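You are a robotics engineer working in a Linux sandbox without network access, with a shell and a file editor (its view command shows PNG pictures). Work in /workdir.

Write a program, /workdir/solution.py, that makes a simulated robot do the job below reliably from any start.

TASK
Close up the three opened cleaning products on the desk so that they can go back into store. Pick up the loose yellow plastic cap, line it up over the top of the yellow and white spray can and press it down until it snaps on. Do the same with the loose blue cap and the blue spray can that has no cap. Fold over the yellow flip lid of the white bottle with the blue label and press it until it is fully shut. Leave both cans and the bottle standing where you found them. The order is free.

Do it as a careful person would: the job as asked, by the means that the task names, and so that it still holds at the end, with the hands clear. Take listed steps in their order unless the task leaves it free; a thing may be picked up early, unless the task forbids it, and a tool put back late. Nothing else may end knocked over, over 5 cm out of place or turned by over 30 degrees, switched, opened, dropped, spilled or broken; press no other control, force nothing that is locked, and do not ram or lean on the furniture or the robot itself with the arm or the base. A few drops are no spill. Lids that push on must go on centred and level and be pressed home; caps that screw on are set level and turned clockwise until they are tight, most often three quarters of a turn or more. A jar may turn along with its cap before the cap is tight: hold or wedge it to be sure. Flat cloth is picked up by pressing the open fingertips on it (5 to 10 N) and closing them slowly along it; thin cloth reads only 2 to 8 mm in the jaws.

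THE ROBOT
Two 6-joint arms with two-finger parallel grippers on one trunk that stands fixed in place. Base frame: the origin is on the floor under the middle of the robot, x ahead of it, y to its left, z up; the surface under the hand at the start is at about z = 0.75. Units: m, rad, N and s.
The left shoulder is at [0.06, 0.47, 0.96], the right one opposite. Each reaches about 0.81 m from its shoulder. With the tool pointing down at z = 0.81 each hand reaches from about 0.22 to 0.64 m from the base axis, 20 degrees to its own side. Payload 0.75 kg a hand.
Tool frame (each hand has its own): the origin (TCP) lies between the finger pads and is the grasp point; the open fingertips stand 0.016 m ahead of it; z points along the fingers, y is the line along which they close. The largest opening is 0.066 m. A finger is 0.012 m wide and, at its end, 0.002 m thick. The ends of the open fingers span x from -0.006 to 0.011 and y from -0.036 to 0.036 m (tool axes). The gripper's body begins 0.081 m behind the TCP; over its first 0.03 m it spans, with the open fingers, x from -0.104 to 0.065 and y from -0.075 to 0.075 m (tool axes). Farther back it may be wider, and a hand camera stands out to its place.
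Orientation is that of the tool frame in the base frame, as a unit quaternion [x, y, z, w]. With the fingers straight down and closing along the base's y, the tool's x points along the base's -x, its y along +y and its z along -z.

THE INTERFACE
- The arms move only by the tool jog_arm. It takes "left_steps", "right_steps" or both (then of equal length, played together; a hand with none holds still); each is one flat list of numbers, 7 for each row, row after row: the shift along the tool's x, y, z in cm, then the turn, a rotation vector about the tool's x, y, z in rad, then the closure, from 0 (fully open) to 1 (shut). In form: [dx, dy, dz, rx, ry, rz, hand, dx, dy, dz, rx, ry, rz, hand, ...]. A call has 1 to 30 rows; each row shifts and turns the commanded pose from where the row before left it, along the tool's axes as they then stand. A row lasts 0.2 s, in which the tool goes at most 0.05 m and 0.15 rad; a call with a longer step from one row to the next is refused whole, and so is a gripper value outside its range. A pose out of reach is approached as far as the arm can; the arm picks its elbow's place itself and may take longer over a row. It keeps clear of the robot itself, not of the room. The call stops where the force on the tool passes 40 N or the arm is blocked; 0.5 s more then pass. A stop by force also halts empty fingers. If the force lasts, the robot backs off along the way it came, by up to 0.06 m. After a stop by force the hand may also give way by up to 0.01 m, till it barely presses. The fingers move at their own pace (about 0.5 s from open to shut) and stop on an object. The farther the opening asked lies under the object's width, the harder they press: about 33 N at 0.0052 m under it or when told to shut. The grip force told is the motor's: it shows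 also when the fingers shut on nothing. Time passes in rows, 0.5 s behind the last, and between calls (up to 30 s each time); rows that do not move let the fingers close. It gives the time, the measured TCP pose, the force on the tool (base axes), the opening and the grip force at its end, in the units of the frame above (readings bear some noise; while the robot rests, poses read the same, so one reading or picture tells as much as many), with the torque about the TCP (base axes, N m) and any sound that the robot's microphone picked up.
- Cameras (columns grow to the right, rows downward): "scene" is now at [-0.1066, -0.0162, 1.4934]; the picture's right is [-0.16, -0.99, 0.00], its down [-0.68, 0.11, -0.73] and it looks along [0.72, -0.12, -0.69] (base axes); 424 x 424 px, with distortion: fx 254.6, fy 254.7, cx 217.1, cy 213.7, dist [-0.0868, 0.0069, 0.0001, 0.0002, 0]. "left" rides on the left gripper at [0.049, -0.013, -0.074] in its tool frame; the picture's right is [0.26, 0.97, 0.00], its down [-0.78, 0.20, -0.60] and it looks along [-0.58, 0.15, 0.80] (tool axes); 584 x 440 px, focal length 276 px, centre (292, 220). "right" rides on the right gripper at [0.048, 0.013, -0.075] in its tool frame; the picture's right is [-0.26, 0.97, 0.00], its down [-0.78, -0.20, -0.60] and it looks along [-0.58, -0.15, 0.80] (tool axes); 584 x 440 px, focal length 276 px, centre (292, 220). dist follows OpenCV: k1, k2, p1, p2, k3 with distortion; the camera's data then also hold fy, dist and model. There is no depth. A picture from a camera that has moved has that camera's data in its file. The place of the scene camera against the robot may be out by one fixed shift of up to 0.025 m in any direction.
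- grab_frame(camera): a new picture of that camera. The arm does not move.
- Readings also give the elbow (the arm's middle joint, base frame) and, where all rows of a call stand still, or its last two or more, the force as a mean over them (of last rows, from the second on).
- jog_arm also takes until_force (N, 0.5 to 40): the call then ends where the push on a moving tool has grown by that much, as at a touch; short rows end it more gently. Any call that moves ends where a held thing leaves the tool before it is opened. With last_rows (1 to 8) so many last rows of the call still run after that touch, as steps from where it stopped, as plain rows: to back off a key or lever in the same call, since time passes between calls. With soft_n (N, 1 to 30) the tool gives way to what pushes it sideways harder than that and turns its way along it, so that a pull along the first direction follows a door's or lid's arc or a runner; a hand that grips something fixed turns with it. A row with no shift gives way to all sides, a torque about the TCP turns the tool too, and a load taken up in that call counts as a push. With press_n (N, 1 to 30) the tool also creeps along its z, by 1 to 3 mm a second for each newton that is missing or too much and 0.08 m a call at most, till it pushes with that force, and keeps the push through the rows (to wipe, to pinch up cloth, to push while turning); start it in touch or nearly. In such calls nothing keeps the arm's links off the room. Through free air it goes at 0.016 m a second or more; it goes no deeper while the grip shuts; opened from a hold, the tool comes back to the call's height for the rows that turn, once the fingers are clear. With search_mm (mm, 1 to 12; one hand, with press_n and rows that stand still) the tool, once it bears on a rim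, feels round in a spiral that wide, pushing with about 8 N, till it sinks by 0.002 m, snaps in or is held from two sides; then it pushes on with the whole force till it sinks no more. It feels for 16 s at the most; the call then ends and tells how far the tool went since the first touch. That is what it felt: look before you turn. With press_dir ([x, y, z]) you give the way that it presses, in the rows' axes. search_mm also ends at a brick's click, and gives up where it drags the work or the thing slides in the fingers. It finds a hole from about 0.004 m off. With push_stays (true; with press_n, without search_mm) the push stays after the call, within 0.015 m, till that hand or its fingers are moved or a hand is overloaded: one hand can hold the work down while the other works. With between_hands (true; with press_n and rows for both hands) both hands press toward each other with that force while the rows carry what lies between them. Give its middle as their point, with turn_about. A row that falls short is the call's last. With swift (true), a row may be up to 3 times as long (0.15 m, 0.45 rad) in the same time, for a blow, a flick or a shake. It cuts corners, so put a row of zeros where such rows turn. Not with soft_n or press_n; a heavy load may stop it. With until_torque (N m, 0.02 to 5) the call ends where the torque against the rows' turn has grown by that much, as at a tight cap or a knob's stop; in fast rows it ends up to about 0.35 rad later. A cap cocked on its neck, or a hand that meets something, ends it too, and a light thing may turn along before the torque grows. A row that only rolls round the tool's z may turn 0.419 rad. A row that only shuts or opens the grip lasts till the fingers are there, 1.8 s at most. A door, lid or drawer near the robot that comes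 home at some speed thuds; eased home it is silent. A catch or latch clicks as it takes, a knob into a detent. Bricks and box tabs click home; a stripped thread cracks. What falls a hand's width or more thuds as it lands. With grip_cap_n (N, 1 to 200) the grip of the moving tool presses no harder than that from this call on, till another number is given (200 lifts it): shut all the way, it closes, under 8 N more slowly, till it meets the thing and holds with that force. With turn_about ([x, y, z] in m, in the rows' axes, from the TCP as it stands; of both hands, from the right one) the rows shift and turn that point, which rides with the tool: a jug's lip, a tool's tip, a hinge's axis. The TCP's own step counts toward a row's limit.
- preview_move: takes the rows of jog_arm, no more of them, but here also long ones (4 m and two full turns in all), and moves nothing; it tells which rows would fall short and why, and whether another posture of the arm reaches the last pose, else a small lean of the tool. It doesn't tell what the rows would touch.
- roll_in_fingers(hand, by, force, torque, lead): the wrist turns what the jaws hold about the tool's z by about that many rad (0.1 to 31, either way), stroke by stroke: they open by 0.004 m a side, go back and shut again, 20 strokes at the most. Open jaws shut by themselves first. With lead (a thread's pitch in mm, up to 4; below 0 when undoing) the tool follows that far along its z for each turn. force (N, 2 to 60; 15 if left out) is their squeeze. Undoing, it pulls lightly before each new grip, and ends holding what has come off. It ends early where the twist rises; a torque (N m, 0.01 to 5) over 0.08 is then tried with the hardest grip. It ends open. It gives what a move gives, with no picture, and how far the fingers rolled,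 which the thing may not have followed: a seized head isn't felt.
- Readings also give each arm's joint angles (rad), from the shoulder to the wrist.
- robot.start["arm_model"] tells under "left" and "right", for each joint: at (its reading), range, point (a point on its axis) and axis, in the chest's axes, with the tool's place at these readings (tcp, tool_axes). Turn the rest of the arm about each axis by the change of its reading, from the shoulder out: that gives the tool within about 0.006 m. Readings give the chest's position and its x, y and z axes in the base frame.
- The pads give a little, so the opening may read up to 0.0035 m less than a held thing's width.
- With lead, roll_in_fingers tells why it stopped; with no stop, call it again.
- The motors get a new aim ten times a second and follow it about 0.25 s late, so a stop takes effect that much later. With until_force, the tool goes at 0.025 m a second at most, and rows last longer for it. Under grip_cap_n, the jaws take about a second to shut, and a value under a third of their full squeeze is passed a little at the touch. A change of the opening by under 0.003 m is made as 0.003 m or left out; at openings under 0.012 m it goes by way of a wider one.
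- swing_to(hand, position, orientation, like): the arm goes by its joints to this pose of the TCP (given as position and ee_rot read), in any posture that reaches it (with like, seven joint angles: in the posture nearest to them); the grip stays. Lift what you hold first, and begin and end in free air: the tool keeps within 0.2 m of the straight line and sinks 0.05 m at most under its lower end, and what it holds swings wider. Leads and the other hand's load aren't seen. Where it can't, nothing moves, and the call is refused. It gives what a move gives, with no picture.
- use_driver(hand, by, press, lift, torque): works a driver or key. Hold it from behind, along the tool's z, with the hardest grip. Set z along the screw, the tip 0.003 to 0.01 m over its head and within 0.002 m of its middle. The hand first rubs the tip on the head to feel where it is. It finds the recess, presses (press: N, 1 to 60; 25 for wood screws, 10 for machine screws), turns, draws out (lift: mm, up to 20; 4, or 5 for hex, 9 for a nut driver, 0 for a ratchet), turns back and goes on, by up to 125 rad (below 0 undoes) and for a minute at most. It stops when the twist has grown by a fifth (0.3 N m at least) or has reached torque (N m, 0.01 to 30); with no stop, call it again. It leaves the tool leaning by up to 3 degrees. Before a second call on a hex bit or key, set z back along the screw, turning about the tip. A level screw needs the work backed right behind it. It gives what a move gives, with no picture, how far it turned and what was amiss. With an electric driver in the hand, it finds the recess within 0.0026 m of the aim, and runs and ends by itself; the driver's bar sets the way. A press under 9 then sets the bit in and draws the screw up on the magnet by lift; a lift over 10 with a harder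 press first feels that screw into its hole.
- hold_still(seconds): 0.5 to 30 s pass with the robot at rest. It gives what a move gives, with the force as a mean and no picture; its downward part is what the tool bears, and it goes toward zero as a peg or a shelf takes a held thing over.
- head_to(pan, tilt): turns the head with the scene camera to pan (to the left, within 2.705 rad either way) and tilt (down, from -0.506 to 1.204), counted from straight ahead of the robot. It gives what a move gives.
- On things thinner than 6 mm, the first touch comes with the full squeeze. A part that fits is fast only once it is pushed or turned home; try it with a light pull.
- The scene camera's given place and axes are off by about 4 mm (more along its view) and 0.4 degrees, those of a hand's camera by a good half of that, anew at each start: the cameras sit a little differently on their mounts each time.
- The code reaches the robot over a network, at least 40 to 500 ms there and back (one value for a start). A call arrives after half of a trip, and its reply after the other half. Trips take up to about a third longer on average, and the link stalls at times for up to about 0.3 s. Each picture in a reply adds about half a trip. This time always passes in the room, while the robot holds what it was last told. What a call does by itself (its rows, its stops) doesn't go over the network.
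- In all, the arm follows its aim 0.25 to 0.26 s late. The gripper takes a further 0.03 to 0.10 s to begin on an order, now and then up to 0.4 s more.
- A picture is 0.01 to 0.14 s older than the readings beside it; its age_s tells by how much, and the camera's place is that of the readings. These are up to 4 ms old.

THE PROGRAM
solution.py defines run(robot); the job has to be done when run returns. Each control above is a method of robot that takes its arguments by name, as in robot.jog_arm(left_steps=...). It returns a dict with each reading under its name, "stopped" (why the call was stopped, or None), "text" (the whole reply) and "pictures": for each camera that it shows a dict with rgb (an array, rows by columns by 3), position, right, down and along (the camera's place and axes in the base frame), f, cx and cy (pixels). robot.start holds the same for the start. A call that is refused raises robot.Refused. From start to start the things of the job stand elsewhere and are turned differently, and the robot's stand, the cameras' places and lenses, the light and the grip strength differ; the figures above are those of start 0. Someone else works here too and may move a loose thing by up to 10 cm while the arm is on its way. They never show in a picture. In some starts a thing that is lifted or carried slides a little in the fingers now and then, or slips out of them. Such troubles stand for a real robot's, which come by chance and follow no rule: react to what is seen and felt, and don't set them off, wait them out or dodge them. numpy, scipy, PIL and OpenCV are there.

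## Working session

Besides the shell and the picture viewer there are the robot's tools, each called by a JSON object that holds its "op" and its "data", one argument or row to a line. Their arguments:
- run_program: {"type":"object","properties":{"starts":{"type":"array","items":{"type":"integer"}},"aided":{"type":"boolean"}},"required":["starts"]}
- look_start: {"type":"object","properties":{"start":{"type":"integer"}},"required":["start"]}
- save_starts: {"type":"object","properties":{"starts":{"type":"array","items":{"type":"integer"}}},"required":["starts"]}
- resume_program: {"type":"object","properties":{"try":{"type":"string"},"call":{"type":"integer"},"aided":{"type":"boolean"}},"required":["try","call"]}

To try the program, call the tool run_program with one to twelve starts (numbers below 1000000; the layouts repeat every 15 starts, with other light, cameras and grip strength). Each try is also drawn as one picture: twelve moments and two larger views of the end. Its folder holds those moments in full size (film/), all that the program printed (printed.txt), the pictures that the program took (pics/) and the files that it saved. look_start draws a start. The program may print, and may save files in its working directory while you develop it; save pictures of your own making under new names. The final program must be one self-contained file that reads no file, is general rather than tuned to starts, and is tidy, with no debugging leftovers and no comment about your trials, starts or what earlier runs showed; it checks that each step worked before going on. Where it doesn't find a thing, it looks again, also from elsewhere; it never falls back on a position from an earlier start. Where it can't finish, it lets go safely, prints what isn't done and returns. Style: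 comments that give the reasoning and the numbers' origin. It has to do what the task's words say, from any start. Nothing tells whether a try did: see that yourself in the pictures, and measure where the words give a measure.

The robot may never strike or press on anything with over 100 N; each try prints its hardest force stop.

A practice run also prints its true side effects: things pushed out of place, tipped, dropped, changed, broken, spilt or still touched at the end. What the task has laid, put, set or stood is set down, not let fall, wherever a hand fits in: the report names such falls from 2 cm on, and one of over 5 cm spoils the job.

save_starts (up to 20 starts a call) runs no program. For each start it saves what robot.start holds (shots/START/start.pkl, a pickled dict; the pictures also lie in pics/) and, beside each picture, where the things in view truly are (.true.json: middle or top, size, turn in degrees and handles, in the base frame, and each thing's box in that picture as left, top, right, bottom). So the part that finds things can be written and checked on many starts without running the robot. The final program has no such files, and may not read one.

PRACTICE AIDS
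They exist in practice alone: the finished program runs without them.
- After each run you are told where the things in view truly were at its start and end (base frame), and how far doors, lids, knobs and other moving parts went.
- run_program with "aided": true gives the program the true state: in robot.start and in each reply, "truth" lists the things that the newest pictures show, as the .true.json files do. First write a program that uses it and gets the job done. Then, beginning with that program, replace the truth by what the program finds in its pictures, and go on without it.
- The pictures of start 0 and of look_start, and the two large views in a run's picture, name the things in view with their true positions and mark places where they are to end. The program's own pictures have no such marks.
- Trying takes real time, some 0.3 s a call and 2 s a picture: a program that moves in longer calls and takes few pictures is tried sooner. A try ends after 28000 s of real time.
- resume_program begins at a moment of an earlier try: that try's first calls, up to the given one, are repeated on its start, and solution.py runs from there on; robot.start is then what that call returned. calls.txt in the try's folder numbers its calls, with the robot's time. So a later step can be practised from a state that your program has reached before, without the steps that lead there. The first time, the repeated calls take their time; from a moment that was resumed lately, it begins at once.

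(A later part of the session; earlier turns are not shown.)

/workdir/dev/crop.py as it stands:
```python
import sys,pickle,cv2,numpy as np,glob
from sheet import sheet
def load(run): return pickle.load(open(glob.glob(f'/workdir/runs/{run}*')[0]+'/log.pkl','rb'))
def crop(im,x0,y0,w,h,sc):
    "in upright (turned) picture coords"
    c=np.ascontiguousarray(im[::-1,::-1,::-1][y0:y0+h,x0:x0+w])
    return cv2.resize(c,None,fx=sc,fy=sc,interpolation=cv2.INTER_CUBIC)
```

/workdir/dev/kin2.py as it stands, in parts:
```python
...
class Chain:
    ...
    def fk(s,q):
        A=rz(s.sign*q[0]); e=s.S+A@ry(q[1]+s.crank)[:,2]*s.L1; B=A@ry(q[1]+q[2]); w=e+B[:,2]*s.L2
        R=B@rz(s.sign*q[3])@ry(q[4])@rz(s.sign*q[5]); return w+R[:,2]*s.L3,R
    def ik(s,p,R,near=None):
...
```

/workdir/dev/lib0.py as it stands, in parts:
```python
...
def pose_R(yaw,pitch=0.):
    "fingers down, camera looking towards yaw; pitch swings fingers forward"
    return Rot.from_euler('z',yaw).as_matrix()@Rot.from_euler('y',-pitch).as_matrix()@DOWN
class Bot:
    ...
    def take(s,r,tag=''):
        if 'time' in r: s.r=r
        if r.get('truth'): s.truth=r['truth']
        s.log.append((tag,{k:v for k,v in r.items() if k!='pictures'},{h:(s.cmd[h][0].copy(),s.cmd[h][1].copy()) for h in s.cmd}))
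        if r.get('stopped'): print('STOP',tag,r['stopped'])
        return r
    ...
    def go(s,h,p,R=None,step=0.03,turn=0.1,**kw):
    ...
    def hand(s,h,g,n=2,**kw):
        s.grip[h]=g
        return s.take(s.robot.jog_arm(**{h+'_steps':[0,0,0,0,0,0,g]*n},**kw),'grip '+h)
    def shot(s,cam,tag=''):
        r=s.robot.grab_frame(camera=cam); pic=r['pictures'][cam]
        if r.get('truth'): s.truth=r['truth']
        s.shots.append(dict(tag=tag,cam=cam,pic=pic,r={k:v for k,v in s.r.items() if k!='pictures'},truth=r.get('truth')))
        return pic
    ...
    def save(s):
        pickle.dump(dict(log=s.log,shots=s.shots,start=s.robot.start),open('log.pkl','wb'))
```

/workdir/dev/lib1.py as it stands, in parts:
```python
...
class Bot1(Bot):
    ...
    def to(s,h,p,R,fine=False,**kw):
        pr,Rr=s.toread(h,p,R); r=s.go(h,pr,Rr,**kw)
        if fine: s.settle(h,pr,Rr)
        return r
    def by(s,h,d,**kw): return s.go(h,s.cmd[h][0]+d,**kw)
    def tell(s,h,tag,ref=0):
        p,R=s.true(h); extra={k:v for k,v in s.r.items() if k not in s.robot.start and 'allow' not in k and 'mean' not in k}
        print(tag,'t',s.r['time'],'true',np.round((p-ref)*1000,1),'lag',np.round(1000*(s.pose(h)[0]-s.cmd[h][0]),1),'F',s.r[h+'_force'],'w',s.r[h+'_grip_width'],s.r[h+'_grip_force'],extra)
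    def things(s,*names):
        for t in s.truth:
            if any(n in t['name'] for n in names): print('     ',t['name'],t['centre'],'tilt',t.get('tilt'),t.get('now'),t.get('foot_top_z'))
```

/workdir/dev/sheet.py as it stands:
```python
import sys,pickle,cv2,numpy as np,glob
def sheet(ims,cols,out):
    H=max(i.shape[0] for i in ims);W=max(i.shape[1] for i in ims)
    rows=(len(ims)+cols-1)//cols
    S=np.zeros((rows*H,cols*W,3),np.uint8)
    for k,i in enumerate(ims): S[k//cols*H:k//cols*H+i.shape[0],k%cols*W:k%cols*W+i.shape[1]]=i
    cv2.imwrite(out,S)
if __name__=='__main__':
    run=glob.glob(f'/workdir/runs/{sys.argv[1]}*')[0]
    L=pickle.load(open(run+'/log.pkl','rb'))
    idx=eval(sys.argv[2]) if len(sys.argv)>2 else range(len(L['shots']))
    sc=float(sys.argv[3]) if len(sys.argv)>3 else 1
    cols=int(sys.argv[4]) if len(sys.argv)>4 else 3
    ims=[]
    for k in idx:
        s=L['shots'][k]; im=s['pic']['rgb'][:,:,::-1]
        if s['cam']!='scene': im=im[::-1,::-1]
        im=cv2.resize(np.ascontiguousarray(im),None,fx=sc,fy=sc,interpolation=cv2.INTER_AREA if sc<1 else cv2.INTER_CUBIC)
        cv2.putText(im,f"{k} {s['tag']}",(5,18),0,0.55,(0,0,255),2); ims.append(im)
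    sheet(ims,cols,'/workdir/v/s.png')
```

```bash
cd /workdir; grep -v "flip\|0.27, -0.06" runs/006_start0/printed.txt; python3 dev/sheet.py 006 "[1,2,4,5,6,7,8,10,11,12,18,20]" 0.75 4
```

```text
hover t 11.4 true [-0.2 -0.1 88.6] lag [-0.7 -3.3 -3.5] F [0.7, -1.1, -4.2] w 0.066 0.1 {}
down t 16.3 true [-2.  -1.6 68.1] lag [-2.3 -3.8 -4. ] F [-0.9, -2.3, -6.3] w 0.066 0.1 {}
down t 20.9 true [-2.9 -2.7 53.7] lag [-0.3 -1.7 -0.3] F [-5.5, -6.5, -2.6] w 0.066 0.3 {}
down t 23.3 true [ 0.6  0.1 40. ] lag [3.5 2.5 4.6] F [-0.9, -1.3, 3.8] w 0.066 0.0 {}
shut t 24.8 true [-0.3 -1.1 39.1] lag [2.6 1.4 3.7] F [-0.3, -1.4, 4.4] w 0.0552 33.0 {}
      lid [0.269, -0.281, 0.776] tilt 0 None [0.75, 0.802]
lift t 27.1 true [  2.6  -1.6 261.6] lag [ 2.6 -1.6 -8.4] F [0.0, 0.6, -9.8] w 0.0552 33.1 {}
      lid [0.272, -0.28, 1.0] tilt 1 None [0.973, 1.026]
Traceback (most recent call last):
  File "solution.py", line 18, in run
    b.to('left',[0.3,-0.1,1.05],pose_R(-1.57,np.radians(25)))
    ~~~~^^^^^^^^^^^^^^^^^^^^^^^^^^^^^^^^^^^^^^^^^^^^^^^^^^^^^
  File "/workdir/dev/lib1.py", line 14, in to
    pr,Rr=s.toread(h,p,R); r=s.go(h,pr,Rr,**kw)
          ~~~~~~~~^^^^^^^
  File "/workdir/dev/lib1.py", line 10, in toread
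    dq,t=s.cal[h]; q=s.K[h].ik(np.array(p)-R@t,R); return s.K[h].fk(q-dq)
                                                                    ~^~~
TypeError: unsupported operand type(s) for -: 'NoneType' and 'float'Traceback (most recent call last):
  File "/workdir/dev/sheet.py", line 16, in <module>
    s=L['shots'][k]; im=s['pic']['rgb'][:,:,::-1]
      ~~~~~~~~~~^^^
IndexError: list index out of range
```

View /workdir/v/s.png

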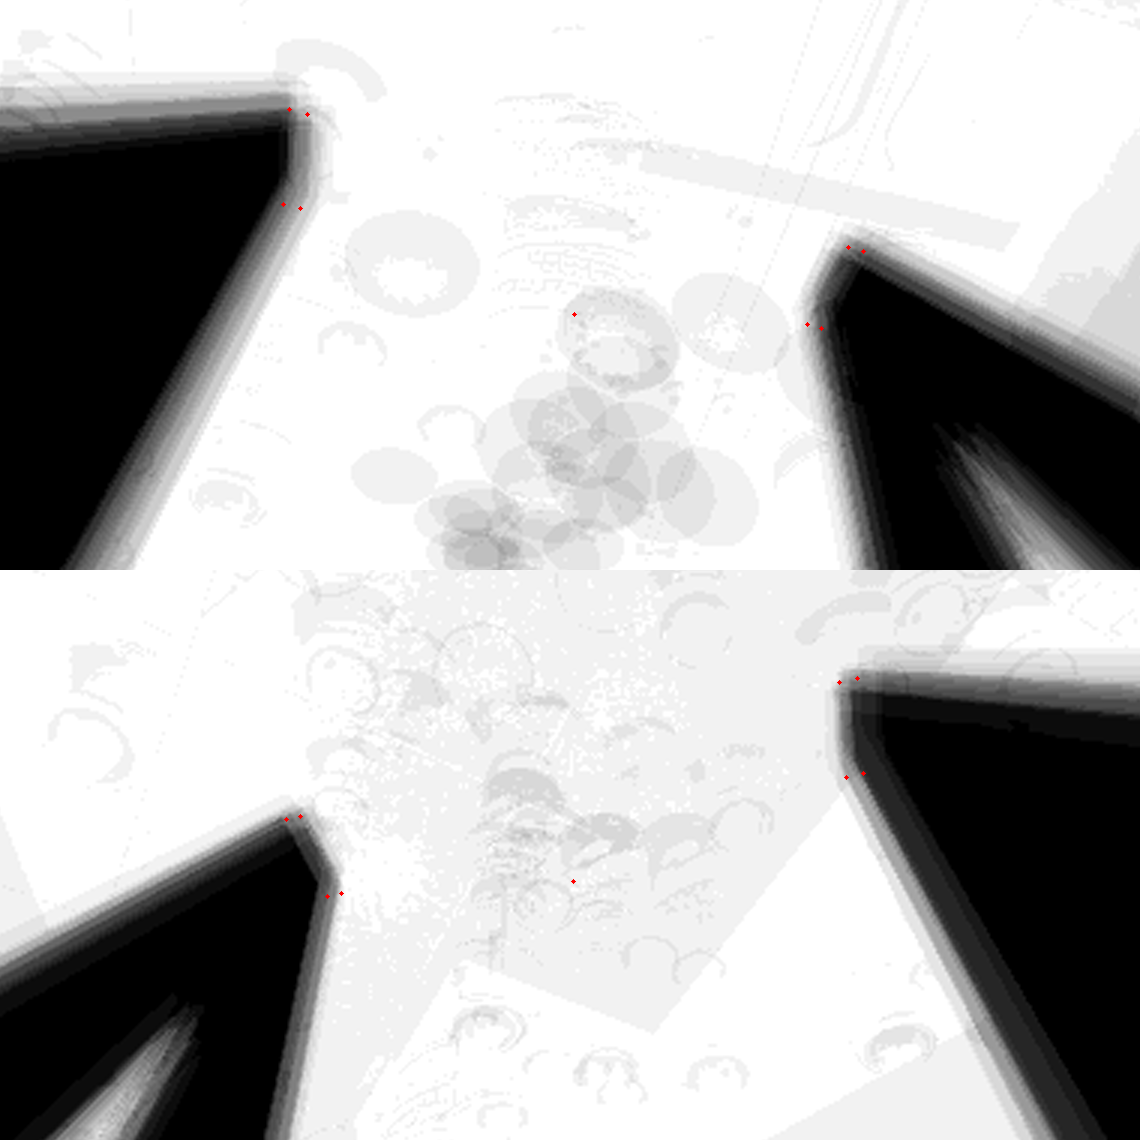

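```bash
cd /workdir/dev; cat > an7.py <<'E'
from crop import *; from kin2 import *
np.set_printoptions(linewidth=200,suppress=True,precision=1,formatter={'float':lambda x:'%6.1f'%x})
L=load(sys.argv[1]); h='right'; K=Chain(L['start']['arm_model'][h],np.array([0,0,.96])); prev=None
for tag,r,c in L['log'][int(sys.argv[2]):int(sys.argv[3])]:
    q=K.ik(np.array(r[h+'_position']),Rot.from_quat(r[h+'_ee_rot']).as_matrix()); qc=K.ik(*c[h])
    if prev is not None: print('%-8s%6.1f'%(tag,r['time']),'dcmd',(qc-pc)*1e3,'dq',(q-prev)*1e3,'lag',(q-qc)*1e3)
    prev=q;pc=qc
E
python3 an7.py 006 1 32
```

```text
go right   7.6 dcmd [  -0.0  271.7  304.1  -53.5 -565.8  120.9] dq [   3.6  243.7  305.9  -59.2 -561.7  133.3] lag [   1.1  -11.5   -7.4   -0.7    6.3   -1.0]
go right   8.4 dcmd [  -1.1   11.9    7.1    0.6   -6.4    1.0] dq [   1.5   10.7   12.0   -4.0  -18.4    4.2] lag [   3.7  -12.6   -2.5   -5.3   -5.6    2.1]
go right   9.1 dcmd [  -2.6    0.8   -4.6    4.6   12.0   -3.1] dq [  -7.2    7.1   -0.6    4.4    7.7   -3.0] lag [  -0.9   -6.4    1.5   -5.5   -9.9    2.1]
go right   9.9 dcmd [   4.6   -6.4   -4.1    0.3    4.4   -0.0] dq [   1.6    0.8   -3.1    1.8   12.8    2.1] lag [  -3.9    0.8    2.5   -3.9   -1.6    4.3]
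go right  10.6 dcmd [   3.0   -7.0   -1.0   -1.6   -8.5   -2.2] dq [   2.2   -0.3   -2.6    0.6    0.7   -5.7] lag [  -4.8    7.5    0.9   -1.8    7.6    0.8]
go right  11.4 dcmd [   0.9   -6.6    1.7   -2.2   -9.3    3.6] dq [   0.6   -1.1    0.7   -1.3   -9.9   -2.4] lag [  -5.1   13.0   -0.1   -0.8    7.0   -5.3]
go right  12.4 dcmd [  -4.8   63.3   19.0  -17.5  -64.5   23.8] dq [   0.3   37.1    8.7  -15.0  -65.2   27.0] lag [  -0.0  -13.2  -10.5    1.7    6.3   -2.1]
go right  13.1 dcmd [   0.0   13.9   10.1   -1.8   -6.6    2.2] dq [  -1.1   19.2    4.2   -1.7   -3.0    0.1] lag [  -1.2   -7.8  -16.4    1.8   10.0   -4.1]
go right  14.0 dcmd [   1.1   -6.0    6.3    0.0   -3.4    1.9] dq [   2.1   -1.4   12.5   -4.9   -8.8    7.0] lag [  -0.2   -3.2  -10.2   -3.1    4.5    1.0]
go right  14.8 dcmd [  -1.0   -4.8   -6.2    4.9    5.6   -5.2] dq [  -1.6    1.6    0.4    1.7    2.0   -2.8] lag [  -0.8    3.1   -3.6   -6.3    1.0    3.4]
go right  15.5 dcmd [   0.6   -6.2   -6.6    3.1    3.5   -2.3] dq [  -0.2   -1.0   -2.6    3.6    6.0    1.0] lag [  -1.5    8.3    0.4   -5.9    3.5    6.7]
go right  16.3 dcmd [   0.7   -5.0   -4.0   -0.4   -2.6   -3.4] dq [  -0.4   -0.8   -1.1    5.8   -0.1   -9.3] lag [  -2.7   12.6    3.3    0.3    6.0    0.7]
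go right  17.0 dcmd [  -1.5   53.0   10.8  -20.2  -50.0   26.2] dq [   1.4   28.6   -2.3  -16.6  -48.6   17.6] lag [   0.2  -11.7   -9.7    3.9    7.4   -7.9]
go right  17.8 dcmd [  -0.2   12.3    9.4   -3.9   -7.6    8.0] dq [  -0.3   12.9    9.5   -9.0  -12.0   11.7] lag [   0.2  -11.1   -9.7   -1.2    3.0   -4.1]
go right  18.6 dcmd [   0.1   -1.2    0.3    5.2    4.5   -3.9] dq [  -0.3    0.9    3.5    1.7   -2.2   -1.2] lag [  -0.2   -9.0   -6.5   -4.7   -3.7   -1.4]
go right  19.3 dcmd [   0.4   -2.2   -3.1    3.4    6.8   -2.6] dq [   0.1   -0.1    0.4   -0.3    1.7    0.3] lag [  -0.5   -6.9   -3.0   -8.3   -8.8    1.4]
go right  20.1 dcmd [   0.3   -2.1   -3.6    3.6    5.1   -2.8] dq [  -0.5    1.4   -0.7    2.3    5.6    0.2] lag [  -1.3   -3.4   -0.1   -9.7   -8.3    4.4]
go right  20.9 dcmd [   0.8   -3.5   -2.9    1.4   -0.4   -3.0] dq [   1.7   -0.8    0.7    5.6    8.6   -1.4] lag [  -0.5   -0.8    3.5   -5.6    0.7    5.9]
go right  21.8 dcmd [  -1.3   43.6    7.5  -26.4  -61.1   26.1] dq [  -1.3   33.8   -1.2  -18.7  -50.7   14.3] lag [  -0.4  -10.5   -5.2    2.1   11.1   -5.8]
go right  22.6 dcmd [   0.4   10.7    5.0   -2.1  -11.1    5.9] dq [   0.1    6.5    6.9   -6.2  -21.2    7.3] lag [  -0.8  -14.7   -3.3   -1.9    1.0   -4.4]
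go right  23.3 dcmd [   0.3    4.1   -1.7    4.1   10.0   -1.6] dq [   0.6    3.1   -0.3   -0.8    5.8    8.3] lag [  -0.5  -15.7   -1.8   -6.9   -3.2    5.4]
grip right  24.8 dcmd [   0.0    0.0    0.0    0.0    0.0    0.0] dq [  -0.0    4.7   -1.8    1.4    7.2   -3.2] lag [  -0.5  -11.0   -3.6   -5.5    4.0    2.3]
go right  27.1 dcmd [  -0.8 -446.2 -399.5   99.7  812.4 -200.9] dq [  -7.2 -417.5 -383.9   99.8  794.9 -205.2] lag [  -7.0   17.7   12.0   -5.4  -13.6   -2.0]
go right  30.5 dcmd [-566.6 -126.1  149.4  160.8 -256.2 -1893.9] dq [-559.0 -139.2  132.9  166.5 -239.6 -1887.1] lag [   0.7    4.6   -4.5    0.3    3.0    4.8]
go right  31.3 dcmd [  -0.7   -4.6    4.5   -0.3   -3.0   -4.8] dq [  -3.2   -0.9    1.4    3.2   -2.4  -12.3] lag [  -1.9    8.3   -7.7    3.7    3.6   -2.8]
go right  32.1 dcmd [   2.6   -3.7    3.1   -3.5   -0.5    7.6] dq [  -1.1    0.7    3.1    0.6    0.3   -1.4] lag [  -5.7   12.6   -7.7    7.8    4.4  -11.8]
go right  32.8 dcmd [   3.8   -4.3    0.0   -4.2   -0.8    9.1] dq [   1.3   -0.6    1.6   -3.2   -3.0   10.2] lag [  -8.2   16.3   -6.1    8.9    2.2  -10.6]
go right  33.6 dcmd [   2.5   -3.7   -1.6   -0.9    2.2   -1.3] dq [   4.2   -0.7   -1.1   -0.7    1.6    4.5] lag [  -6.5   19.3   -5.5    9.0    1.6   -4.8]
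go right  34.4 dcmd [  -1.8   -3.0   -0.5   -0.1    0.5   -5.9] dq [   1.6   -1.6    0.5   -2.3   -0.6   -1.8] lag [  -3.1   20.7   -4.5    6.8    0.5   -0.8]
```

```bash
cd /workdir; cat > solution.py <<'E'
import sys; sys.path.insert(0,'/workdir/dev')
from lib1 import *
def run(robot):
    b=Bot1(robot); h='right'; K=b.K[h]
    try:
        R=pose_R(0.3,0.2); p=np.array([0.42,-0.25,1.05])
        b.go(h,p,R)
        for i in range(5): b.take(robot.hold_still(seconds=0.5),'hold')
        b.go(h,p-[0,0,0.03],R)
        for i in range(4): b.hand(h,0,1)
        q=K.ik(*b.cmd[h])
        for j,d in ((4,0.004),(3,0.004),(0,0.003),(1,-0.01)):
            for s in (1,1,1,-1,-1,-1,-1):
                q[j]+=s*d; b.go(h,*K.fk(q))
    finally:
        b.save()
E
```

```text
(no output)
```

{"op": "run_program", "data": {
  "starts": [0]
}}

```text
start 0: the program ran to its end; ended at 32 s after 39 calls; force stops 0; side effects: none; picture: runs/007_start0/film.png
truly, at the start (base frame, m): furniture polish can middle [0.49, -0.238, 0.847], turned 135.0 degrees; air freshener can middle [0.395, -0.373, 0.847], turned 170.0 degrees; cream cleaner flip lid middle [0.421, 0.08, 0.974], turned to 110.0 degrees (shut 0.0, open 150.0); cream cleaner middle [0.39, 0.08, 0.853], turned -90.0 degrees; lid middle [0.27, -0.06, 0.776], turned -90.0 degrees; lid middle [0.27, -0.28, 0.776], turned -90.0 degrees
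truly, at the end (base frame, m): furniture polish can middle [0.49, -0.238, 0.847], turned 135.0 degrees; air freshener can middle [0.395, -0.373, 0.847], turned 170.0 degrees; cream cleaner flip lid middle [0.421, 0.08, 0.974], turned to 110.0 degrees (shut 0.0, open 150.0); cream cleaner middle [0.39, 0.08, 0.853], turned -90.0 degrees; lid middle [0.27, -0.28, 0.776], turned -90.0 degrees; lid middle [0.27, -0.06, 0.776], turned -90.0 degrees; spray head middle [0.715, -0.574, 0.884], turned -71.0 degrees
truly, parts that move: cream cleaner flip lid turns from 0 (shut) to 150 (open) degrees: 110 at the start, 110 to 110 on the way, 110 at the end
```

```bash
cd /workdir/dev; python3 an7.py 007 0 60
```

```text
hold       2.8 dcmd [   0.0    0.0    0.0    0.0    0.0    0.0] dq [  -1.0    1.7    0.8   -0.7   -4.3   -0.7] lag [  -2.4   -7.3   -6.7    3.0    5.4    2.1]
hold       3.9 dcmd [   0.0    0.0    0.0    0.0    0.0    0.0] dq [  -0.2   -0.2    1.5    0.0   -1.4   -0.2] lag [  -2.6   -7.4   -5.2    3.0    4.0    1.9]
hold       5.0 dcmd [   0.0    0.0    0.0    0.0    0.0    0.0] dq [  -0.3    1.7   -2.1    0.9    2.2   -0.5] lag [  -3.0   -5.8   -7.2    4.0    6.2    1.4]
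hold       6.0 dcmd [   0.0    0.0    0.0    0.0    0.0    0.0] dq [   0.1   -0.3    1.3   -0.0   -1.1    0.2] lag [  -2.9   -6.0   -5.9    3.9    5.2    1.6]
hold       7.1 dcmd [   0.0    0.0    0.0    0.0    0.0    0.0] dq [  -0.2   -0.2    0.9    0.0   -0.7   -0.2] lag [  -3.1   -6.2   -5.0    4.0    4.4    1.4]
go right   8.1 dcmd [   0.0    7.7   90.5   -1.5  -98.0    5.7] dq [   0.7    6.7   86.6   -1.0  -93.2    1.6] lag [  -2.4   -7.2   -8.8    4.5    9.2   -2.6]
grip right   8.8 dcmd [   0.0    0.0    0.0    0.0    0.0    0.0] dq [  -0.4    0.4    2.5    0.0   -2.9   -0.2] lag [  -2.8   -6.8   -6.4    4.5    6.3   -2.8]
grip right   9.6 dcmd [   0.0    0.0    0.0    0.0    0.0    0.0] dq [  -0.1   -0.4    1.2    0.0   -0.8   -0.0] lag [  -2.8   -7.1   -5.2    4.5    5.5   -2.9]
grip right  10.3 dcmd [   0.0    0.0    0.0    0.0    0.0    0.0] dq [  -0.4    1.2   -1.2    1.0    1.7   -0.7] lag [  -3.3   -5.9   -6.3    5.5    7.2   -3.5]
grip right  11.1 dcmd [   0.0    0.0    0.0    0.0    0.0    0.0] dq [   0.5   -0.2    1.9   -0.1   -1.7    0.6] lag [  -2.8   -6.1   -4.4    5.3    5.5   -2.9]
go right  11.9 dcmd [   0.0    0.0   -0.0   -0.0    4.0    0.0] dq [  -0.2   -0.1    0.8    0.0   -0.7   -0.2] lag [  -3.0   -6.2   -3.6    5.4    0.8   -3.1]
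go right  12.6 dcmd [   0.0    0.0    0.0    0.0    4.0    0.0] dq [   0.7    1.7   -0.1   -1.3    5.5    0.8] lag [  -2.3   -4.5   -3.7    4.0    2.3   -2.3]
go right  13.4 dcmd [   0.0    0.0    0.0    0.0    4.0    0.0] dq [   0.0    0.0    0.3   -0.0   -0.3    0.0] lag [  -2.3   -4.5   -3.4    4.0   -2.0   -2.2]
go right  14.2 dcmd [   0.0    0.0    0.0   -0.0   -4.0    0.0] dq [   0.5    1.8   -1.3   -1.1    2.1    0.7] lag [  -1.8   -2.6   -4.7    2.9    4.1   -1.5]
go right  14.9 dcmd [   0.0    0.0    0.0   -0.0   -4.0    0.0] dq [  -1.1   -0.3    0.4    2.1   -1.0   -1.5] lag [  -2.9   -2.9   -4.3    5.0    7.1   -3.0]
go right  15.7 dcmd [   0.0    0.0    0.0    0.0   -4.0    0.0] dq [  -0.4   -0.4    0.5    0.1   -0.1   -0.5] lag [  -3.3   -3.2   -3.9    5.1   11.0   -3.5]
go right  16.4 dcmd [   0.0    0.0    0.0   -0.0   -4.0    0.0] dq [   2.1   -1.2    1.1   -4.6   -8.9    1.3] lag [  -1.3   -4.4   -2.8    0.5    6.1   -2.2]
go right  17.2 dcmd [   0.0    0.0   -0.0    4.0    0.0    0.0] dq [  -0.5    1.6   -2.3    2.0   -0.4   -1.3] lag [  -1.8   -2.8   -5.1   -1.5    5.7   -3.5]
go right  18.0 dcmd [   0.0    0.0    0.0    4.0    0.0   -0.0] dq [   0.7   -0.4    2.6   10.9   -2.5    0.7] lag [  -1.1   -3.2   -2.5    5.4    3.2   -2.8]
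go right  18.7 dcmd [   0.0    0.0    0.0    4.0    0.0    0.0] dq [  -0.1    0.3   -0.1    0.0   -0.3   -0.1] lag [  -1.3   -2.9   -2.5    1.4    3.0   -2.9]
go right  19.5 dcmd [   0.0    0.0    0.0   -4.0    0.0    0.0] dq [   0.0    0.0    0.3   -0.0   -0.3    0.0] lag [  -1.3   -2.9   -2.2    5.4    2.7   -2.9]
go right  20.2 dcmd [   0.0    0.0    0.0   -4.0    0.0    0.0] dq [  -1.2   -0.1    0.5    0.2   -0.4   -1.2] lag [  -2.4   -3.0   -1.8    9.6    2.2   -4.1]
go right  21.0 dcmd [   0.0    0.0    0.0   -4.0   -0.0   -0.0] dq [   0.9    1.1   -2.1  -11.3    1.4    1.1] lag [  -1.5   -1.9   -3.9    2.4    3.6   -3.0]
go right  21.8 dcmd [   0.0    0.0   -0.0   -4.0    0.0   -0.0] dq [  -0.0    0.2    0.1    0.0   -0.1    0.3] lag [  -1.5   -1.7   -3.8    6.4    3.6   -2.7]
go right  22.5 dcmd [   3.0    0.0    0.0    0.0    0.0   -0.0] dq [   0.7   -0.2    0.3   -0.2   -0.0    0.8] lag [  -3.8   -1.9   -3.5    6.3    3.6   -2.0]
go right  23.3 dcmd [   3.0   -0.0    0.0   -0.0   -0.0    0.0] dq [   2.2   -0.5    1.6   -0.5   -1.0    2.3] lag [  -4.6   -2.4   -1.9    5.8    2.5    0.3]
go right  24.1 dcmd [   3.0    0.0    0.0    0.0    0.0   -0.0] dq [  -0.4    0.5   -0.5    1.6    1.6   -7.1] lag [  -8.1   -2.0   -2.4    7.4    4.1   -6.8]
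go right  24.8 dcmd [  -3.0    0.0    0.0   -0.0    0.0    0.0] dq [   0.2    0.2   -0.2   -0.0    0.1    0.2] lag [  -4.9   -1.8   -2.7    7.3    4.2   -6.5]
go right  25.6 dcmd [  -3.0    0.0   -0.0    0.0    0.0   -0.0] dq [   0.0    0.0    0.0    0.0    0.0    0.0] lag [  -1.9   -1.8   -2.7    7.3    4.2   -6.5]
go right  26.3 dcmd [  -3.0    0.0    0.0   -0.0    0.0    0.0] dq [  -2.1    0.1    0.1   -2.4   -1.3   -1.5] lag [  -1.0   -1.7   -2.5    5.0    2.9   -8.1]
go right  27.1 dcmd [  -3.0   -0.0    0.0    0.0   -0.0   -0.0] dq [  -0.9    0.6   -1.1    0.6    2.2    2.9] lag [   1.2   -1.1   -3.6    5.6    5.1   -5.2]
go right  27.9 dcmd [   0.0  -10.0   -0.0   -0.0    0.0   -0.0] dq [  -1.2    0.2   -0.6   -1.2    3.2    3.2] lag [  -0.1    9.2   -4.2    4.5    8.3   -2.0]
go right  28.6 dcmd [  -0.0  -10.0    0.0    0.0   -0.0   -0.0] dq [  -0.4   -0.4    0.6    2.0   -1.0   -0.8] lag [  -0.4   18.7   -3.6    6.4    7.3   -2.8]
go right  29.4 dcmd [   0.0  -10.0   -0.0    0.0    0.0    0.0] dq [   0.6   -0.5    0.2   -2.9   -0.6    1.3] lag [   0.2   28.2   -3.4    3.5    6.7   -1.5]
go right  30.1 dcmd [  -0.0   10.0    0.0   -0.0   -0.0   -0.0] dq [  -0.7   -0.5   -0.4    2.1   -0.0   -1.2] lag [  -0.5   17.8   -3.8    5.6    6.6   -2.7]
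go right  30.9 dcmd [   0.0   10.0   -0.0   -0.0    0.0    0.0] dq [   0.5    1.7   -2.2   -1.0   -1.2    0.8] lag [   0.0    9.4   -6.0    4.6    5.4   -1.9]
go right  31.7 dcmd [   0.0   10.0    0.0    0.0   -0.0    0.0] dq [  -1.7   -1.6    3.0   -0.8   -3.3    0.6] lag [  -1.6   -2.2   -2.9    3.8    2.1   -1.3]
go right  32.5 dcmd [   0.0   10.0   -0.0   -0.0    0.0   -0.0] dq [  -0.6    6.7   -1.1    0.7    0.6   -0.6] lag [  -2.2   -5.5   -4.0    4.6    2.7   -1.9]
```

```bash
cd /workdir; cat > solution.py <<'E'
import sys; sys.path.insert(0,'/workdir/dev')
from lib1 import *
def run(robot):
    b=Bot1(robot); h='right'
    try:
        b.to('left',[0.3,0.05,1.1],pose_R(-1.2))
        cap=np.array([0.27,-0.28,0.75]); can=np.array([0.395,-0.373,0.75])
        R=pose_R(np.radians(-60),np.radians(10))
        b.to(h,cap+[0,0,0.25],R); b.shot(h,'high')
        b.to(h,cap+[0,0,0.09],R,fine=True); b.tell(h,'hover',cap); b.shot(h,'hover')
        for z in (0.06,0.035):
            b.to(h,cap+[0,0,z],R,fine=True); b.tell(h,'down',cap)
        b.shot(h,'around')
        b.hand(h,1.,3); b.tell(h,'shut',cap); b.shot(h,'held'); b.things('lid')
        b.to(h,cap+[0,0,0.27],R); b.tell(h,'lift',cap); b.shot(h,'lifted'); b.things('lid')
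        R=pose_R(np.radians(15),np.radians(10))
        b.to(h,can+[-0.06,-0.015,0.26],R,fine=True); b.shot(h,'behind')
        b.to('left',[0.3,-0.02,1.05],pose_R(-1.3,np.radians(25)))
        b.to('left',[0.3,-0.17,0.96],pose_R(-1.2,np.radians(50)))
        b.to(h,can+[0,0,0.245],R,fine=True); b.tell(h,'over',can); b.shot(h,'over'); b.shot('left','over'); b.things('lid')
        for z in (0.23,0.215,0.205):
            b.to(h,can+[0,0,z],R,fine=True); b.tell(h,'down',can); b.shot(h,str(z)); b.things('lid','air')
        for i in range(12):
            b.by(h,[0,0,-0.002]); b.tell(h,'press',can)
            if i%3==2: b.shot(h,f'p{i}'); b.shot('left',f'p{i}'); b.things('lid','air')
            if b.r['stopped']: break
        b.hand(h,0.,3); b.tell(h,'open',can)
        b.to(h,can+[0,0,0.28],R); b.shot(h,'end'); b.shot('left','end'); b.things('lid','air')
    finally:
        b.save()
E
```

```text
(no output)
```

{"op": "run_program", "data": {
  "starts": [0],
  "aided": true
}}

```text
start 0: the program ran to its end; ended at 67 s after 88 calls; force stops 0; side effects: none; picture: runs/008_start0/film.png
truly, at the start (base frame, m): furniture polish can middle [0.49, -0.238, 0.847], turned 135.0 degrees; air freshener can middle [0.395, -0.373, 0.847], turned 170.0 degrees; cream cleaner flip lid middle [0.421, 0.08, 0.974], turned to 110.0 degrees (shut 0.0, open 150.0); cream cleaner middle [0.39, 0.08, 0.853], turned -90.0 degrees; lid middle [0.27, -0.06, 0.776], turned -90.0 degrees; lid middle [0.27, -0.28, 0.776], turned -90.0 degrees
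truly, at the end (base frame, m): furniture polish can middle [0.49, -0.238, 0.847], turned 135.0 degrees; air freshener can middle [0.397, -0.374, 0.847], turned 170.0 degrees; cream cleaner flip lid middle [0.421, 0.08, 0.974], turned to 110.0 degrees (shut 0.0, open 150.0); lid middle [0.397, -0.374, 0.94], turned -15.0 degrees; lid middle [0.27, -0.06, 0.776], turned -90.0 degrees; cream cleaner middle [0.39, 0.08, 0.853], turned -90.0 degrees; spray head middle [0.715, -0.574, 0.884], turned -71.0 degrees; spray trigger middle [0.726, -0.603, 0.96], turned to -0.0 degrees (shut 0.0, open 19.0); spray nozzle middle [0.733, -0.625, 0.995], turned to 0.0 degrees (shut 0.0, open 90.0); spray bottle middle [0.714, -0.569, 0.85], turned -71.0 degrees
truly, parts that move: cream cleaner flip lid turns from 0 (shut) to 150 (open) degrees: 110 at the start, 110 to 110 on the way, 110 at the end; spray trigger turns from 0 (shut) to 19 (open) degrees: -0 at the start, -0 to -0 on the way, -0 at the end; spray nozzle turns from 0 (shut) to 90 (open) degrees: 0 at the start, 0 to 0 on the way, 0 at the end
00e-01  2.033e+02] lag [-1.2 -0.  -1.2] F [1.0, 1.0, 2.1] w 0.0552 33.0 {}
press t 55.6 true [  1.1   0.5 203.6] lag [-0.2  0.5  1.1] F [2.1, 0.7, 3.9] w 0.0552 32.9 {}
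press t 56.4 true [  2.4   0.9 203.7] lag [1.1 0.8 3.1] F [3.2, 0.4, 6.3] w 0.0552 33.0 {}
      air freshener can [0.395, -0.373, 0.847] tilt 0 None [0.75, 0.945]
      cream cleaner flip lid [0.421, 0.08, 0.974] tilt None 110.0 None
      lid [0.397, -0.375, 0.947] tilt 1 None [0.921, 0.974]
      lid [0.27, -0.06, 0.776] tilt 0 None [0.75, 0.802]
press t 57.3 true [  2.8   0.8 203.1] lag [1.5 0.7 4.5] F [2.9, 1.1, 7.0] w 0.0552 33.2 {}
press t 58.1 true [  2.3   0.8 200.7] lag [1.  0.6 4.1] F [2.2, 0.8, 7.7] w 0.0552 32.8 {}
press t 58.8 true [  2.7   1.3 199.1] lag [1.4 1.1 4.5] F [0.9, -1.0, 6.4] w 0.0552 33.6 {}
      air freshener can [0.395, -0.373, 0.847] tilt 0 None [0.75, 0.945]
      cream cleaner flip lid [0.421, 0.08, 0.974] tilt None 110.0 None
      lid [0.397, -0.374, 0.942] tilt 1 None [0.916, 0.968]
      lid [0.27, -0.06, 0.776] tilt 0 None [0.75, 0.802]
press t 59.8 true [  2.7   1.4 197.5] lag [1.4 1.2 4.9] F [2.6, 0.7, 7.6] w 0.0552 32.7 {}
press t 60.5 true [  3.6   1.6 197.1] lag [2.3 1.3 6.5] F [3.8, -1.4, 13.6] w 0.0552 32.9 {}
press t 61.3 true [  3.9   1.4 196. ] lag [2.6 1.1 7.4] F [5.1, -0.7, 15.7] w 0.0552 32.9 {'heard': 'snap'}
      air freshener can [0.398, -0.374, 0.848] tilt 1 None [0.75, 0.946]
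      cream cleaner flip lid [0.421, 0.08, 0.974] tilt None 110.0 None
      lid [0.398, -0.374, 0.94] tilt 1 None [0.914, 0.966]
      lid [0.27, -0.06, 0.776] tilt 0 None [0.75, 0.802]
press t 62.3 true [  4.8   1.6 196.2] lag [3.5 1.2 9.6] F [3.7, 0.1, 17.4] w 0.0552 33.2 {}
press t 63.0 true [  5.8   1.6 196.3] lag [ 4.5  1.2 11.6] F [4.7, 0.0, 20.9] w 0.0552 32.9 {}
press t 63.8 true [  6.8   2.  196.1] lag [ 5.5  1.5 13.4] F [6.3, 1.9, 23.4] w 0.0552 32.1 {}
      air freshener can [0.399, -0.373, 0.848] tilt 1 None [0.75, 0.946]
      cream cleaner flip lid [0.421, 0.08, 0.974] tilt None 110.0 None
      lid [0.401, -0.373, 0.94] tilt 1 None [0.913, 0.967]
      lid [0.27, -0.06, 0.776] tilt 0 None [0.75, 0.802]
open t 65.4 true [  2.5   2.  185.8] lag [1.3 1.6 3.2] F [-1.5, -1.4, 2.0] w 0.066 0.0 {}
      air freshener can [0.397, -0.374, 0.847] tilt 0 None [0.75, 0.945]
      cream cleaner flip lid [0.421, 0.08, 0.974] tilt None 110.0 None
      lid [0.397, -0.374, 0.94] tilt 0 None [0.914, 0.966]
      lid [0.27, -0.06, 0.776] tilt 0 None [0.75, 0.802]
```

```bash
cd /workdir; grep -v "flip\|0.27, -0.06" runs/008_start0/printed.txt | head -24; python3 dev/sheet.py 008 "[1,2,4,5,6,7,8,10,11,12,15,20]" 0.75 4
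```

```text
hover t 11.6 true [ 0.1 -0.8 89. ] lag [ 2.4 -0.4 -0.6] F [2.9, 4.2, -1.8] w 0.066 0.1 {}
down t 16.3 true [-1.7 -0.4 59.1] lag [-2.3 -2.1 -4.8] F [-1.6, -3.7, -8.7] w 0.066 0.1 {}
down t 20.9 true [-0.8 -2.1 33. ] lag [ 0.1 -0.5 -3.5] F [4.2, 3.6, -7.7] w 0.066 0.0 {}
shut t 22.3 true [-0.9 -2.  33.3] lag [ 0.  -0.4 -3.2] F [8.2, 6.8, -1.2] w 0.0552 32.8 {}
      lid [0.267, -0.281, 0.776] tilt 0 None [0.75, 0.802]
lift t 24.6 true [ -0.8   1.  261.4] lag [-0.8  1.  -8.6] F [0.9, -0.1, -8.1] w 0.0552 33.0 {}
      lid [0.268, -0.276, 1.005] tilt 0 None [0.979, 1.032]
over t 39.7 true [ -1.6  -0.7 243.8] lag [ 1.5  0.5 -6.2] F [10.2, 2.9, -2.2] w 0.0552 33.1 {}
      lid [0.393, -0.376, 0.988] tilt 1 None [0.961, 1.014]
down t 44.5 true [-2.000e-01 -6.000e-01  2.281e+02] lag [ 1.7  0.3 -0.8] F [0.6, -1.0, -2.3] w 0.0552 32.9 {}
      air freshener can [0.395, -0.373, 0.847] tilt 0 None [0.75, 0.945]
      lid [0.394, -0.376, 0.972] tilt 1 None [0.945, 0.998]
down t 49.2 true [-1.900e+00 -2.000e-01  2.134e+02] lag [-2.5 -0.2 -1.7] F [-8.0, -1.6, -4.9] w 0.0552 32.9 {}
      air freshener can [0.395, -0.373, 0.847] tilt 0 None [0.75, 0.945]
      lid [0.392, -0.376, 0.957] tilt 1 None [0.93, 0.984]
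down t 54.0 true [-1.200e+00  2.000e-01  2.034e+02] lag [-2.4  0.3 -3.1] F [-0.7, 0.9, -0.7] w 0.0552 32.9 {}
      air freshener can [0.395, -0.373, 0.847] tilt 0 None [0.75, 0.945]
      lid [0.393, -0.375, 0.947] tilt 1 None [0.92, 0.974]
press t 54.8 true [ 1.000e-01 -1.000e-01  2.033e+02] lag [-1.2 -0.  -1.2] F [1.0, 1.0, 2.1] w 0.0552 33.0 {}
press t 55.6 true [  1.1   0.5 203.6] lag [-0.2  0.5  1.1] F [2.1, 0.7, 3.9] w 0.0552 32.9 {}
press t 56.4 true [  2.4   0.9 203.7] lag [1.1 0.8 3.1] F [3.2, 0.4, 6.3] w 0.0552 33.0 {}
      air freshener can [0.395, -0.373, 0.847] tilt 0 None [0.75, 0.945]
      lid [0.397, -0.375, 0.947] tilt 1 None [0.921, 0.974]
press t 57.3 true [  2.8   0.8 203.1] lag [1.5 0.7 4.5] F [2.9, 1.1, 7.0] w 0.0552 33.2 {}
```

View /workdir/v/s.png

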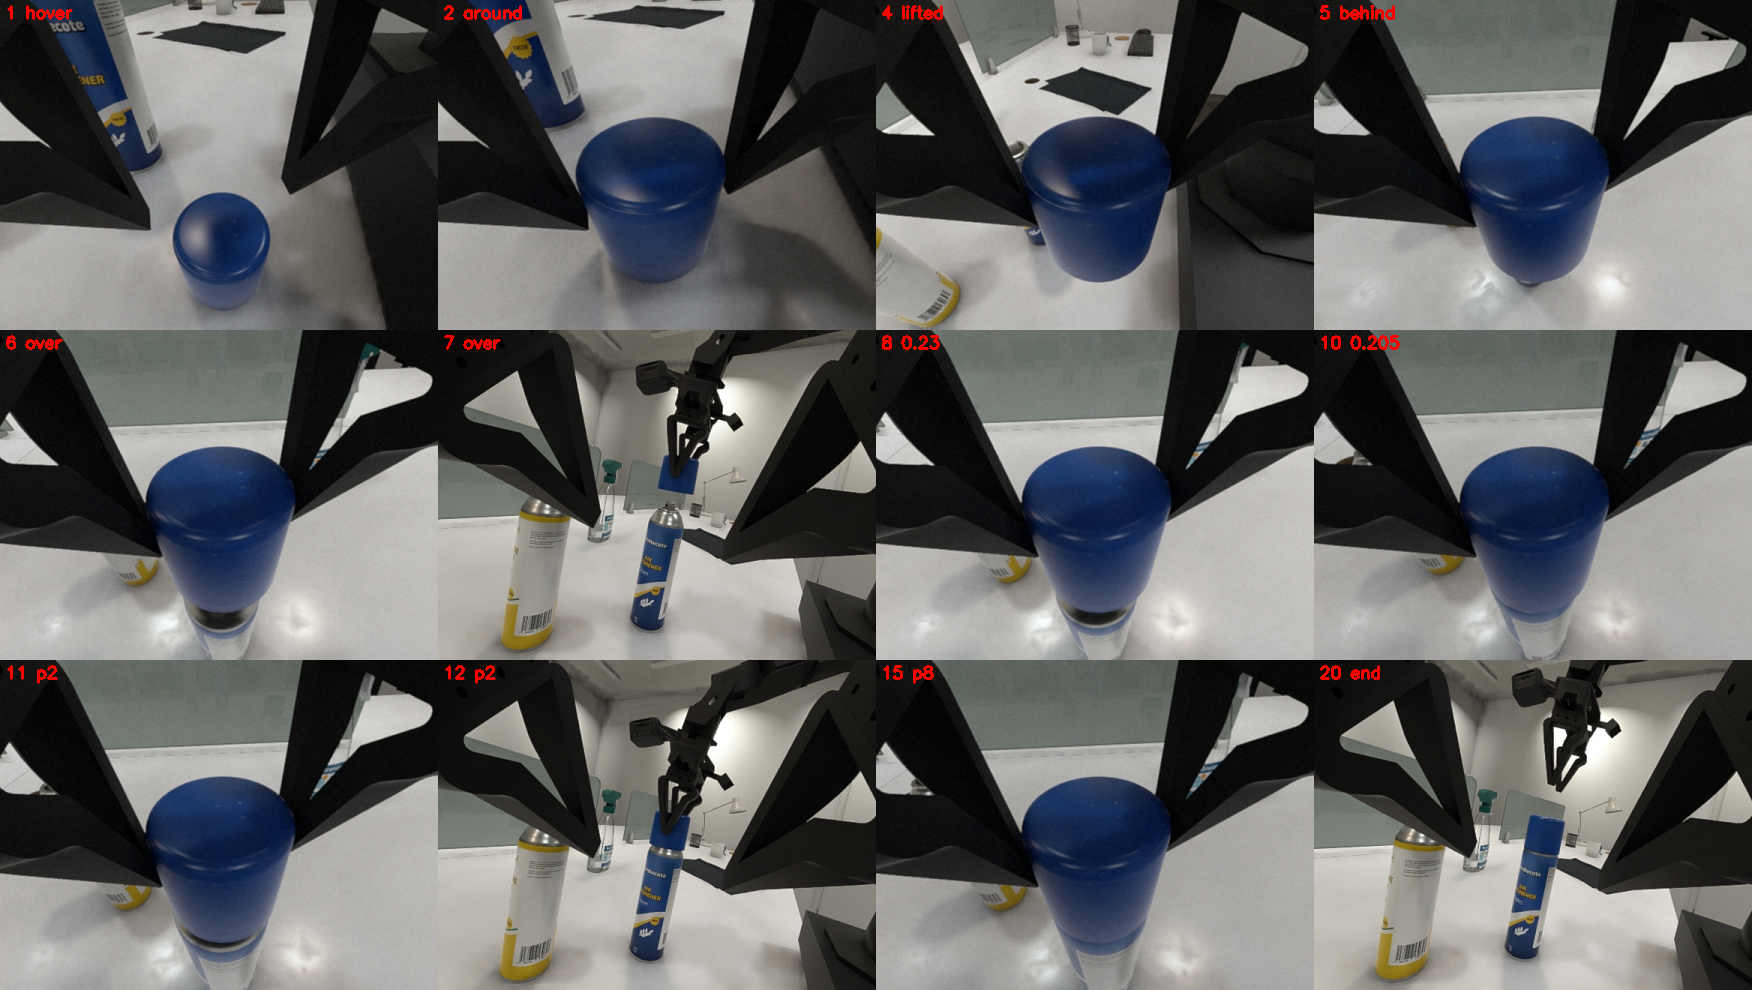

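```bash
cd /workdir; cat > solution.py <<'E'
import sys; sys.path.insert(0,'/workdir/dev')
from lib1 import *
np.set_printoptions(suppress=True)
def run(robot):
    b=Bot1(robot); h='left'
    def lid():
        T={t['name']:t for t in b.truth}
        print('        lid',T['cream cleaner flip lid']['now'],T['cream cleaner flip lid']['pivot'],T['cream cleaner']['centre'],T['cream cleaner']['tilt'])
    try:
        piv=np.array([0.41,0.08,0.957]); R=pose_R(np.radians(-90),np.radians(20))
        def tip(p,**kw): return b.to(h,p-R@[0.002,0,0.016],R,**kw)
        b.to('right',[0.3,-0.2,1.1],pose_R(1.2,0.4))
        b.to('right',[0.39,-0.06,1.0],pose_R(1.4,0.9))
        b.hand(h,1.)
        tip(piv+[0.0,0,0.09]); tip(piv+[0.045,0,0.07]); 
        tip(piv+[0.04,0,0.02],fine=True); b.shot('right','behind'); b.shot(h); lid()
        for a in range(45,161,13):
            d=np.array([np.cos(np.radians(a)),0,np.sin(np.radians(a))])*0.031
            tip(piv+d); b.tell(h,str(a),piv-R@[0.002,0,0.016]); 
            if a in (71,110,149): b.shot('right',str(a))
            lid()
        b.shot(h)
        for i in range(12):
            b.by(h,[0,0,-0.002]); b.tell(h,'press',piv-R@[0.002,0,0.016]); lid()
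            if b.r.get('heard'): break
        b.shot('right','pressed'); b.shot(h)
        b.by(h,[0,0,0.05]); b.shot('right','end'); b.hand(h,0.); b.shot(h); lid()
    finally:
        b.save()
E
```

```text
(no output)
```

{"op": "run_program", "data": {
  "starts": [0],
  "aided": true
}}

```text
start 0: the program ran to its end; ended at 35 s after 41 calls; force stops 0; side effects: none; picture: runs/009_start0/film.png
truly, at the start (base frame, m): furniture polish can middle [0.49, -0.238, 0.847], turned 135.0 degrees; air freshener can middle [0.395, -0.373, 0.847], turned 170.0 degrees; cream cleaner flip lid middle [0.421, 0.08, 0.974], turned to 110.0 degrees (shut 0.0, open 150.0); cream cleaner middle [0.39, 0.08, 0.853], turned -90.0 degrees; lid middle [0.27, -0.06, 0.776], turned -90.0 degrees; lid middle [0.27, -0.28, 0.776], turned -90.0 degrees
truly, at the end (base frame, m): furniture polish can middle [0.49, -0.238, 0.847], turned 135.0 degrees; air freshener can middle [0.395, -0.373, 0.847], turned 170.0 degrees; cream cleaner flip lid middle [0.389, 0.08, 0.96], turned to -0.0 degrees (shut 0.0, open 150.0); cream cleaner middle [0.39, 0.08, 0.853], turned -90.0 degrees; lid middle [0.27, -0.06, 0.776], turned -90.0 degrees; lid middle [0.27, -0.28, 0.776], turned -90.0 degrees
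truly, parts that move: cream cleaner flip lid turns from 0 (shut) to 150 (open) degrees: 110 at the start, -0 to 110 on the way, -0 at the end
10.7] F [17.1, -14.8, 3.3] w 0.0 25.8 {}
        lid 7.5 [0.41, 0.08, 0.957] [0.39, 0.08, 0.853] 0
123 t 20.3 true [-14.    1.5  17.3] lag [ 2.7  1.5 -8.8] F [17.3, -13.3, 3.8] w 0.0 25.7 {'heard': 'click'}
        lid -0.0 [0.409, 0.08, 0.957] [0.39, 0.08, 0.853] 0
136 t 21.1 true [-18.6   1.   17.5] lag [ 3.6  0.9 -4. ] F [15.4, -12.1, 6.9] w 0.0 25.2 {}
        lid -0.0 [0.405, 0.079, 0.957] [0.388, 0.08, 0.853] 1
149 t 21.8 true [-22.6   1.3  17.8] lag [4.  1.3 1.8] F [13.8, -11.3, 9.5] w 0.0 25.9 {}
        lid -0.0 [0.402, 0.079, 0.958] [0.386, 0.08, 0.853] 2
press t 22.9 true [-22.5   1.   17.8] lag [4.1 0.9 3.8] F [13.1, -9.8, 9.4] w 0.0 25.9 {}
        lid -0.0 [0.402, 0.079, 0.958] [0.386, 0.079, 0.853] 2
press t 23.7 true [-22.6   1.   17.8] lag [4.  0.9 5.8] F [12.5, -9.6, 11.3] w 0.0 26.2 {}
        lid -0.0 [0.402, 0.079, 0.958] [0.386, 0.079, 0.853] 2
press t 24.4 true [-22.4   0.8  17.7] lag [4.2 0.7 7.7] F [13.0, -9.9, 12.2] w 0.0 26.4 {}
        lid -0.0 [0.402, 0.079, 0.958] [0.386, 0.079, 0.853] 2
press t 25.2 true [-22.1   0.6  17.7] lag [4.5 0.4 9.7] F [12.9, -9.3, 13.0] w 0.0 25.3 {}
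        lid -0.0 [0.402, 0.078, 0.958] [0.386, 0.079, 0.853] 2
press t 26.0 true [-22.1   0.5  17.6] lag [ 4.5  0.3 11.6] F [13.1, -8.7, 14.0] w 0.0 26.2 {}
        lid -0.0 [0.402, 0.078, 0.958] [0.386, 0.079, 0.853] 2
press t 26.7 true [-22.    0.1  17.7] lag [ 4.6 -0.1 13.7] F [9.6, -6.5, 14.2] w 0.0 25.2 {}
        lid -0.0 [0.403, 0.078, 0.958] [0.386, 0.079, 0.853] 2
press t 27.5 true [-22.2   0.2  17.6] lag [ 4.4 -0.1 15.6] F [13.2, -9.2, 16.5] w 0.0 26.0 {}
        lid -0.0 [0.402, 0.078, 0.958] [0.386, 0.079, 0.853] 2
press t 28.3 true [-22.1   0.1  17.6] lag [ 4.5 -0.2 17.6] F [11.6, -8.0, 17.4] w 0.0 26.3 {}
        lid -0.0 [0.403, 0.078, 0.958] [0.386, 0.079, 0.853] 2
press t 29.0 true [-21.9  -0.3  17.7] lag [ 4.8 -0.6 19.7] F [8.4, -6.0, 16.5] w 0.0 26.0 {}
        lid -0.0 [0.403, 0.077, 0.958] [0.386, 0.079, 0.853] 2
press t 29.8 true [-21.2  -0.9  17.9] lag [ 5.5 -1.3 21.9] F [10.6, -8.4, 19.2] w 0.0 25.9 {}
        lid -0.0 [0.404, 0.077, 0.958] [0.387, 0.078, 0.853] 2
press t 30.6 true [-21.3  -0.8  17.9] lag [ 5.4 -1.2 23.9] F [11.5, -8.2, 20.8] w 0.0 25.3 {}
        lid -0.0 [0.404, 0.077, 0.958] [0.387, 0.078, 0.853] 2
press t 31.3 true [-21.1  -0.8  17.9] lag [ 5.5 -1.3 25.9] F [10.3, -7.2, 21.8] w 0.0 25.6 {}
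        lid -0.0 [0.404, 0.077, 0.958] [0.387, 0.078, 0.853] 2
        lid -0.0 [0.41, 0.08, 0.957] [0.39, 0.08, 0.853] 0
```

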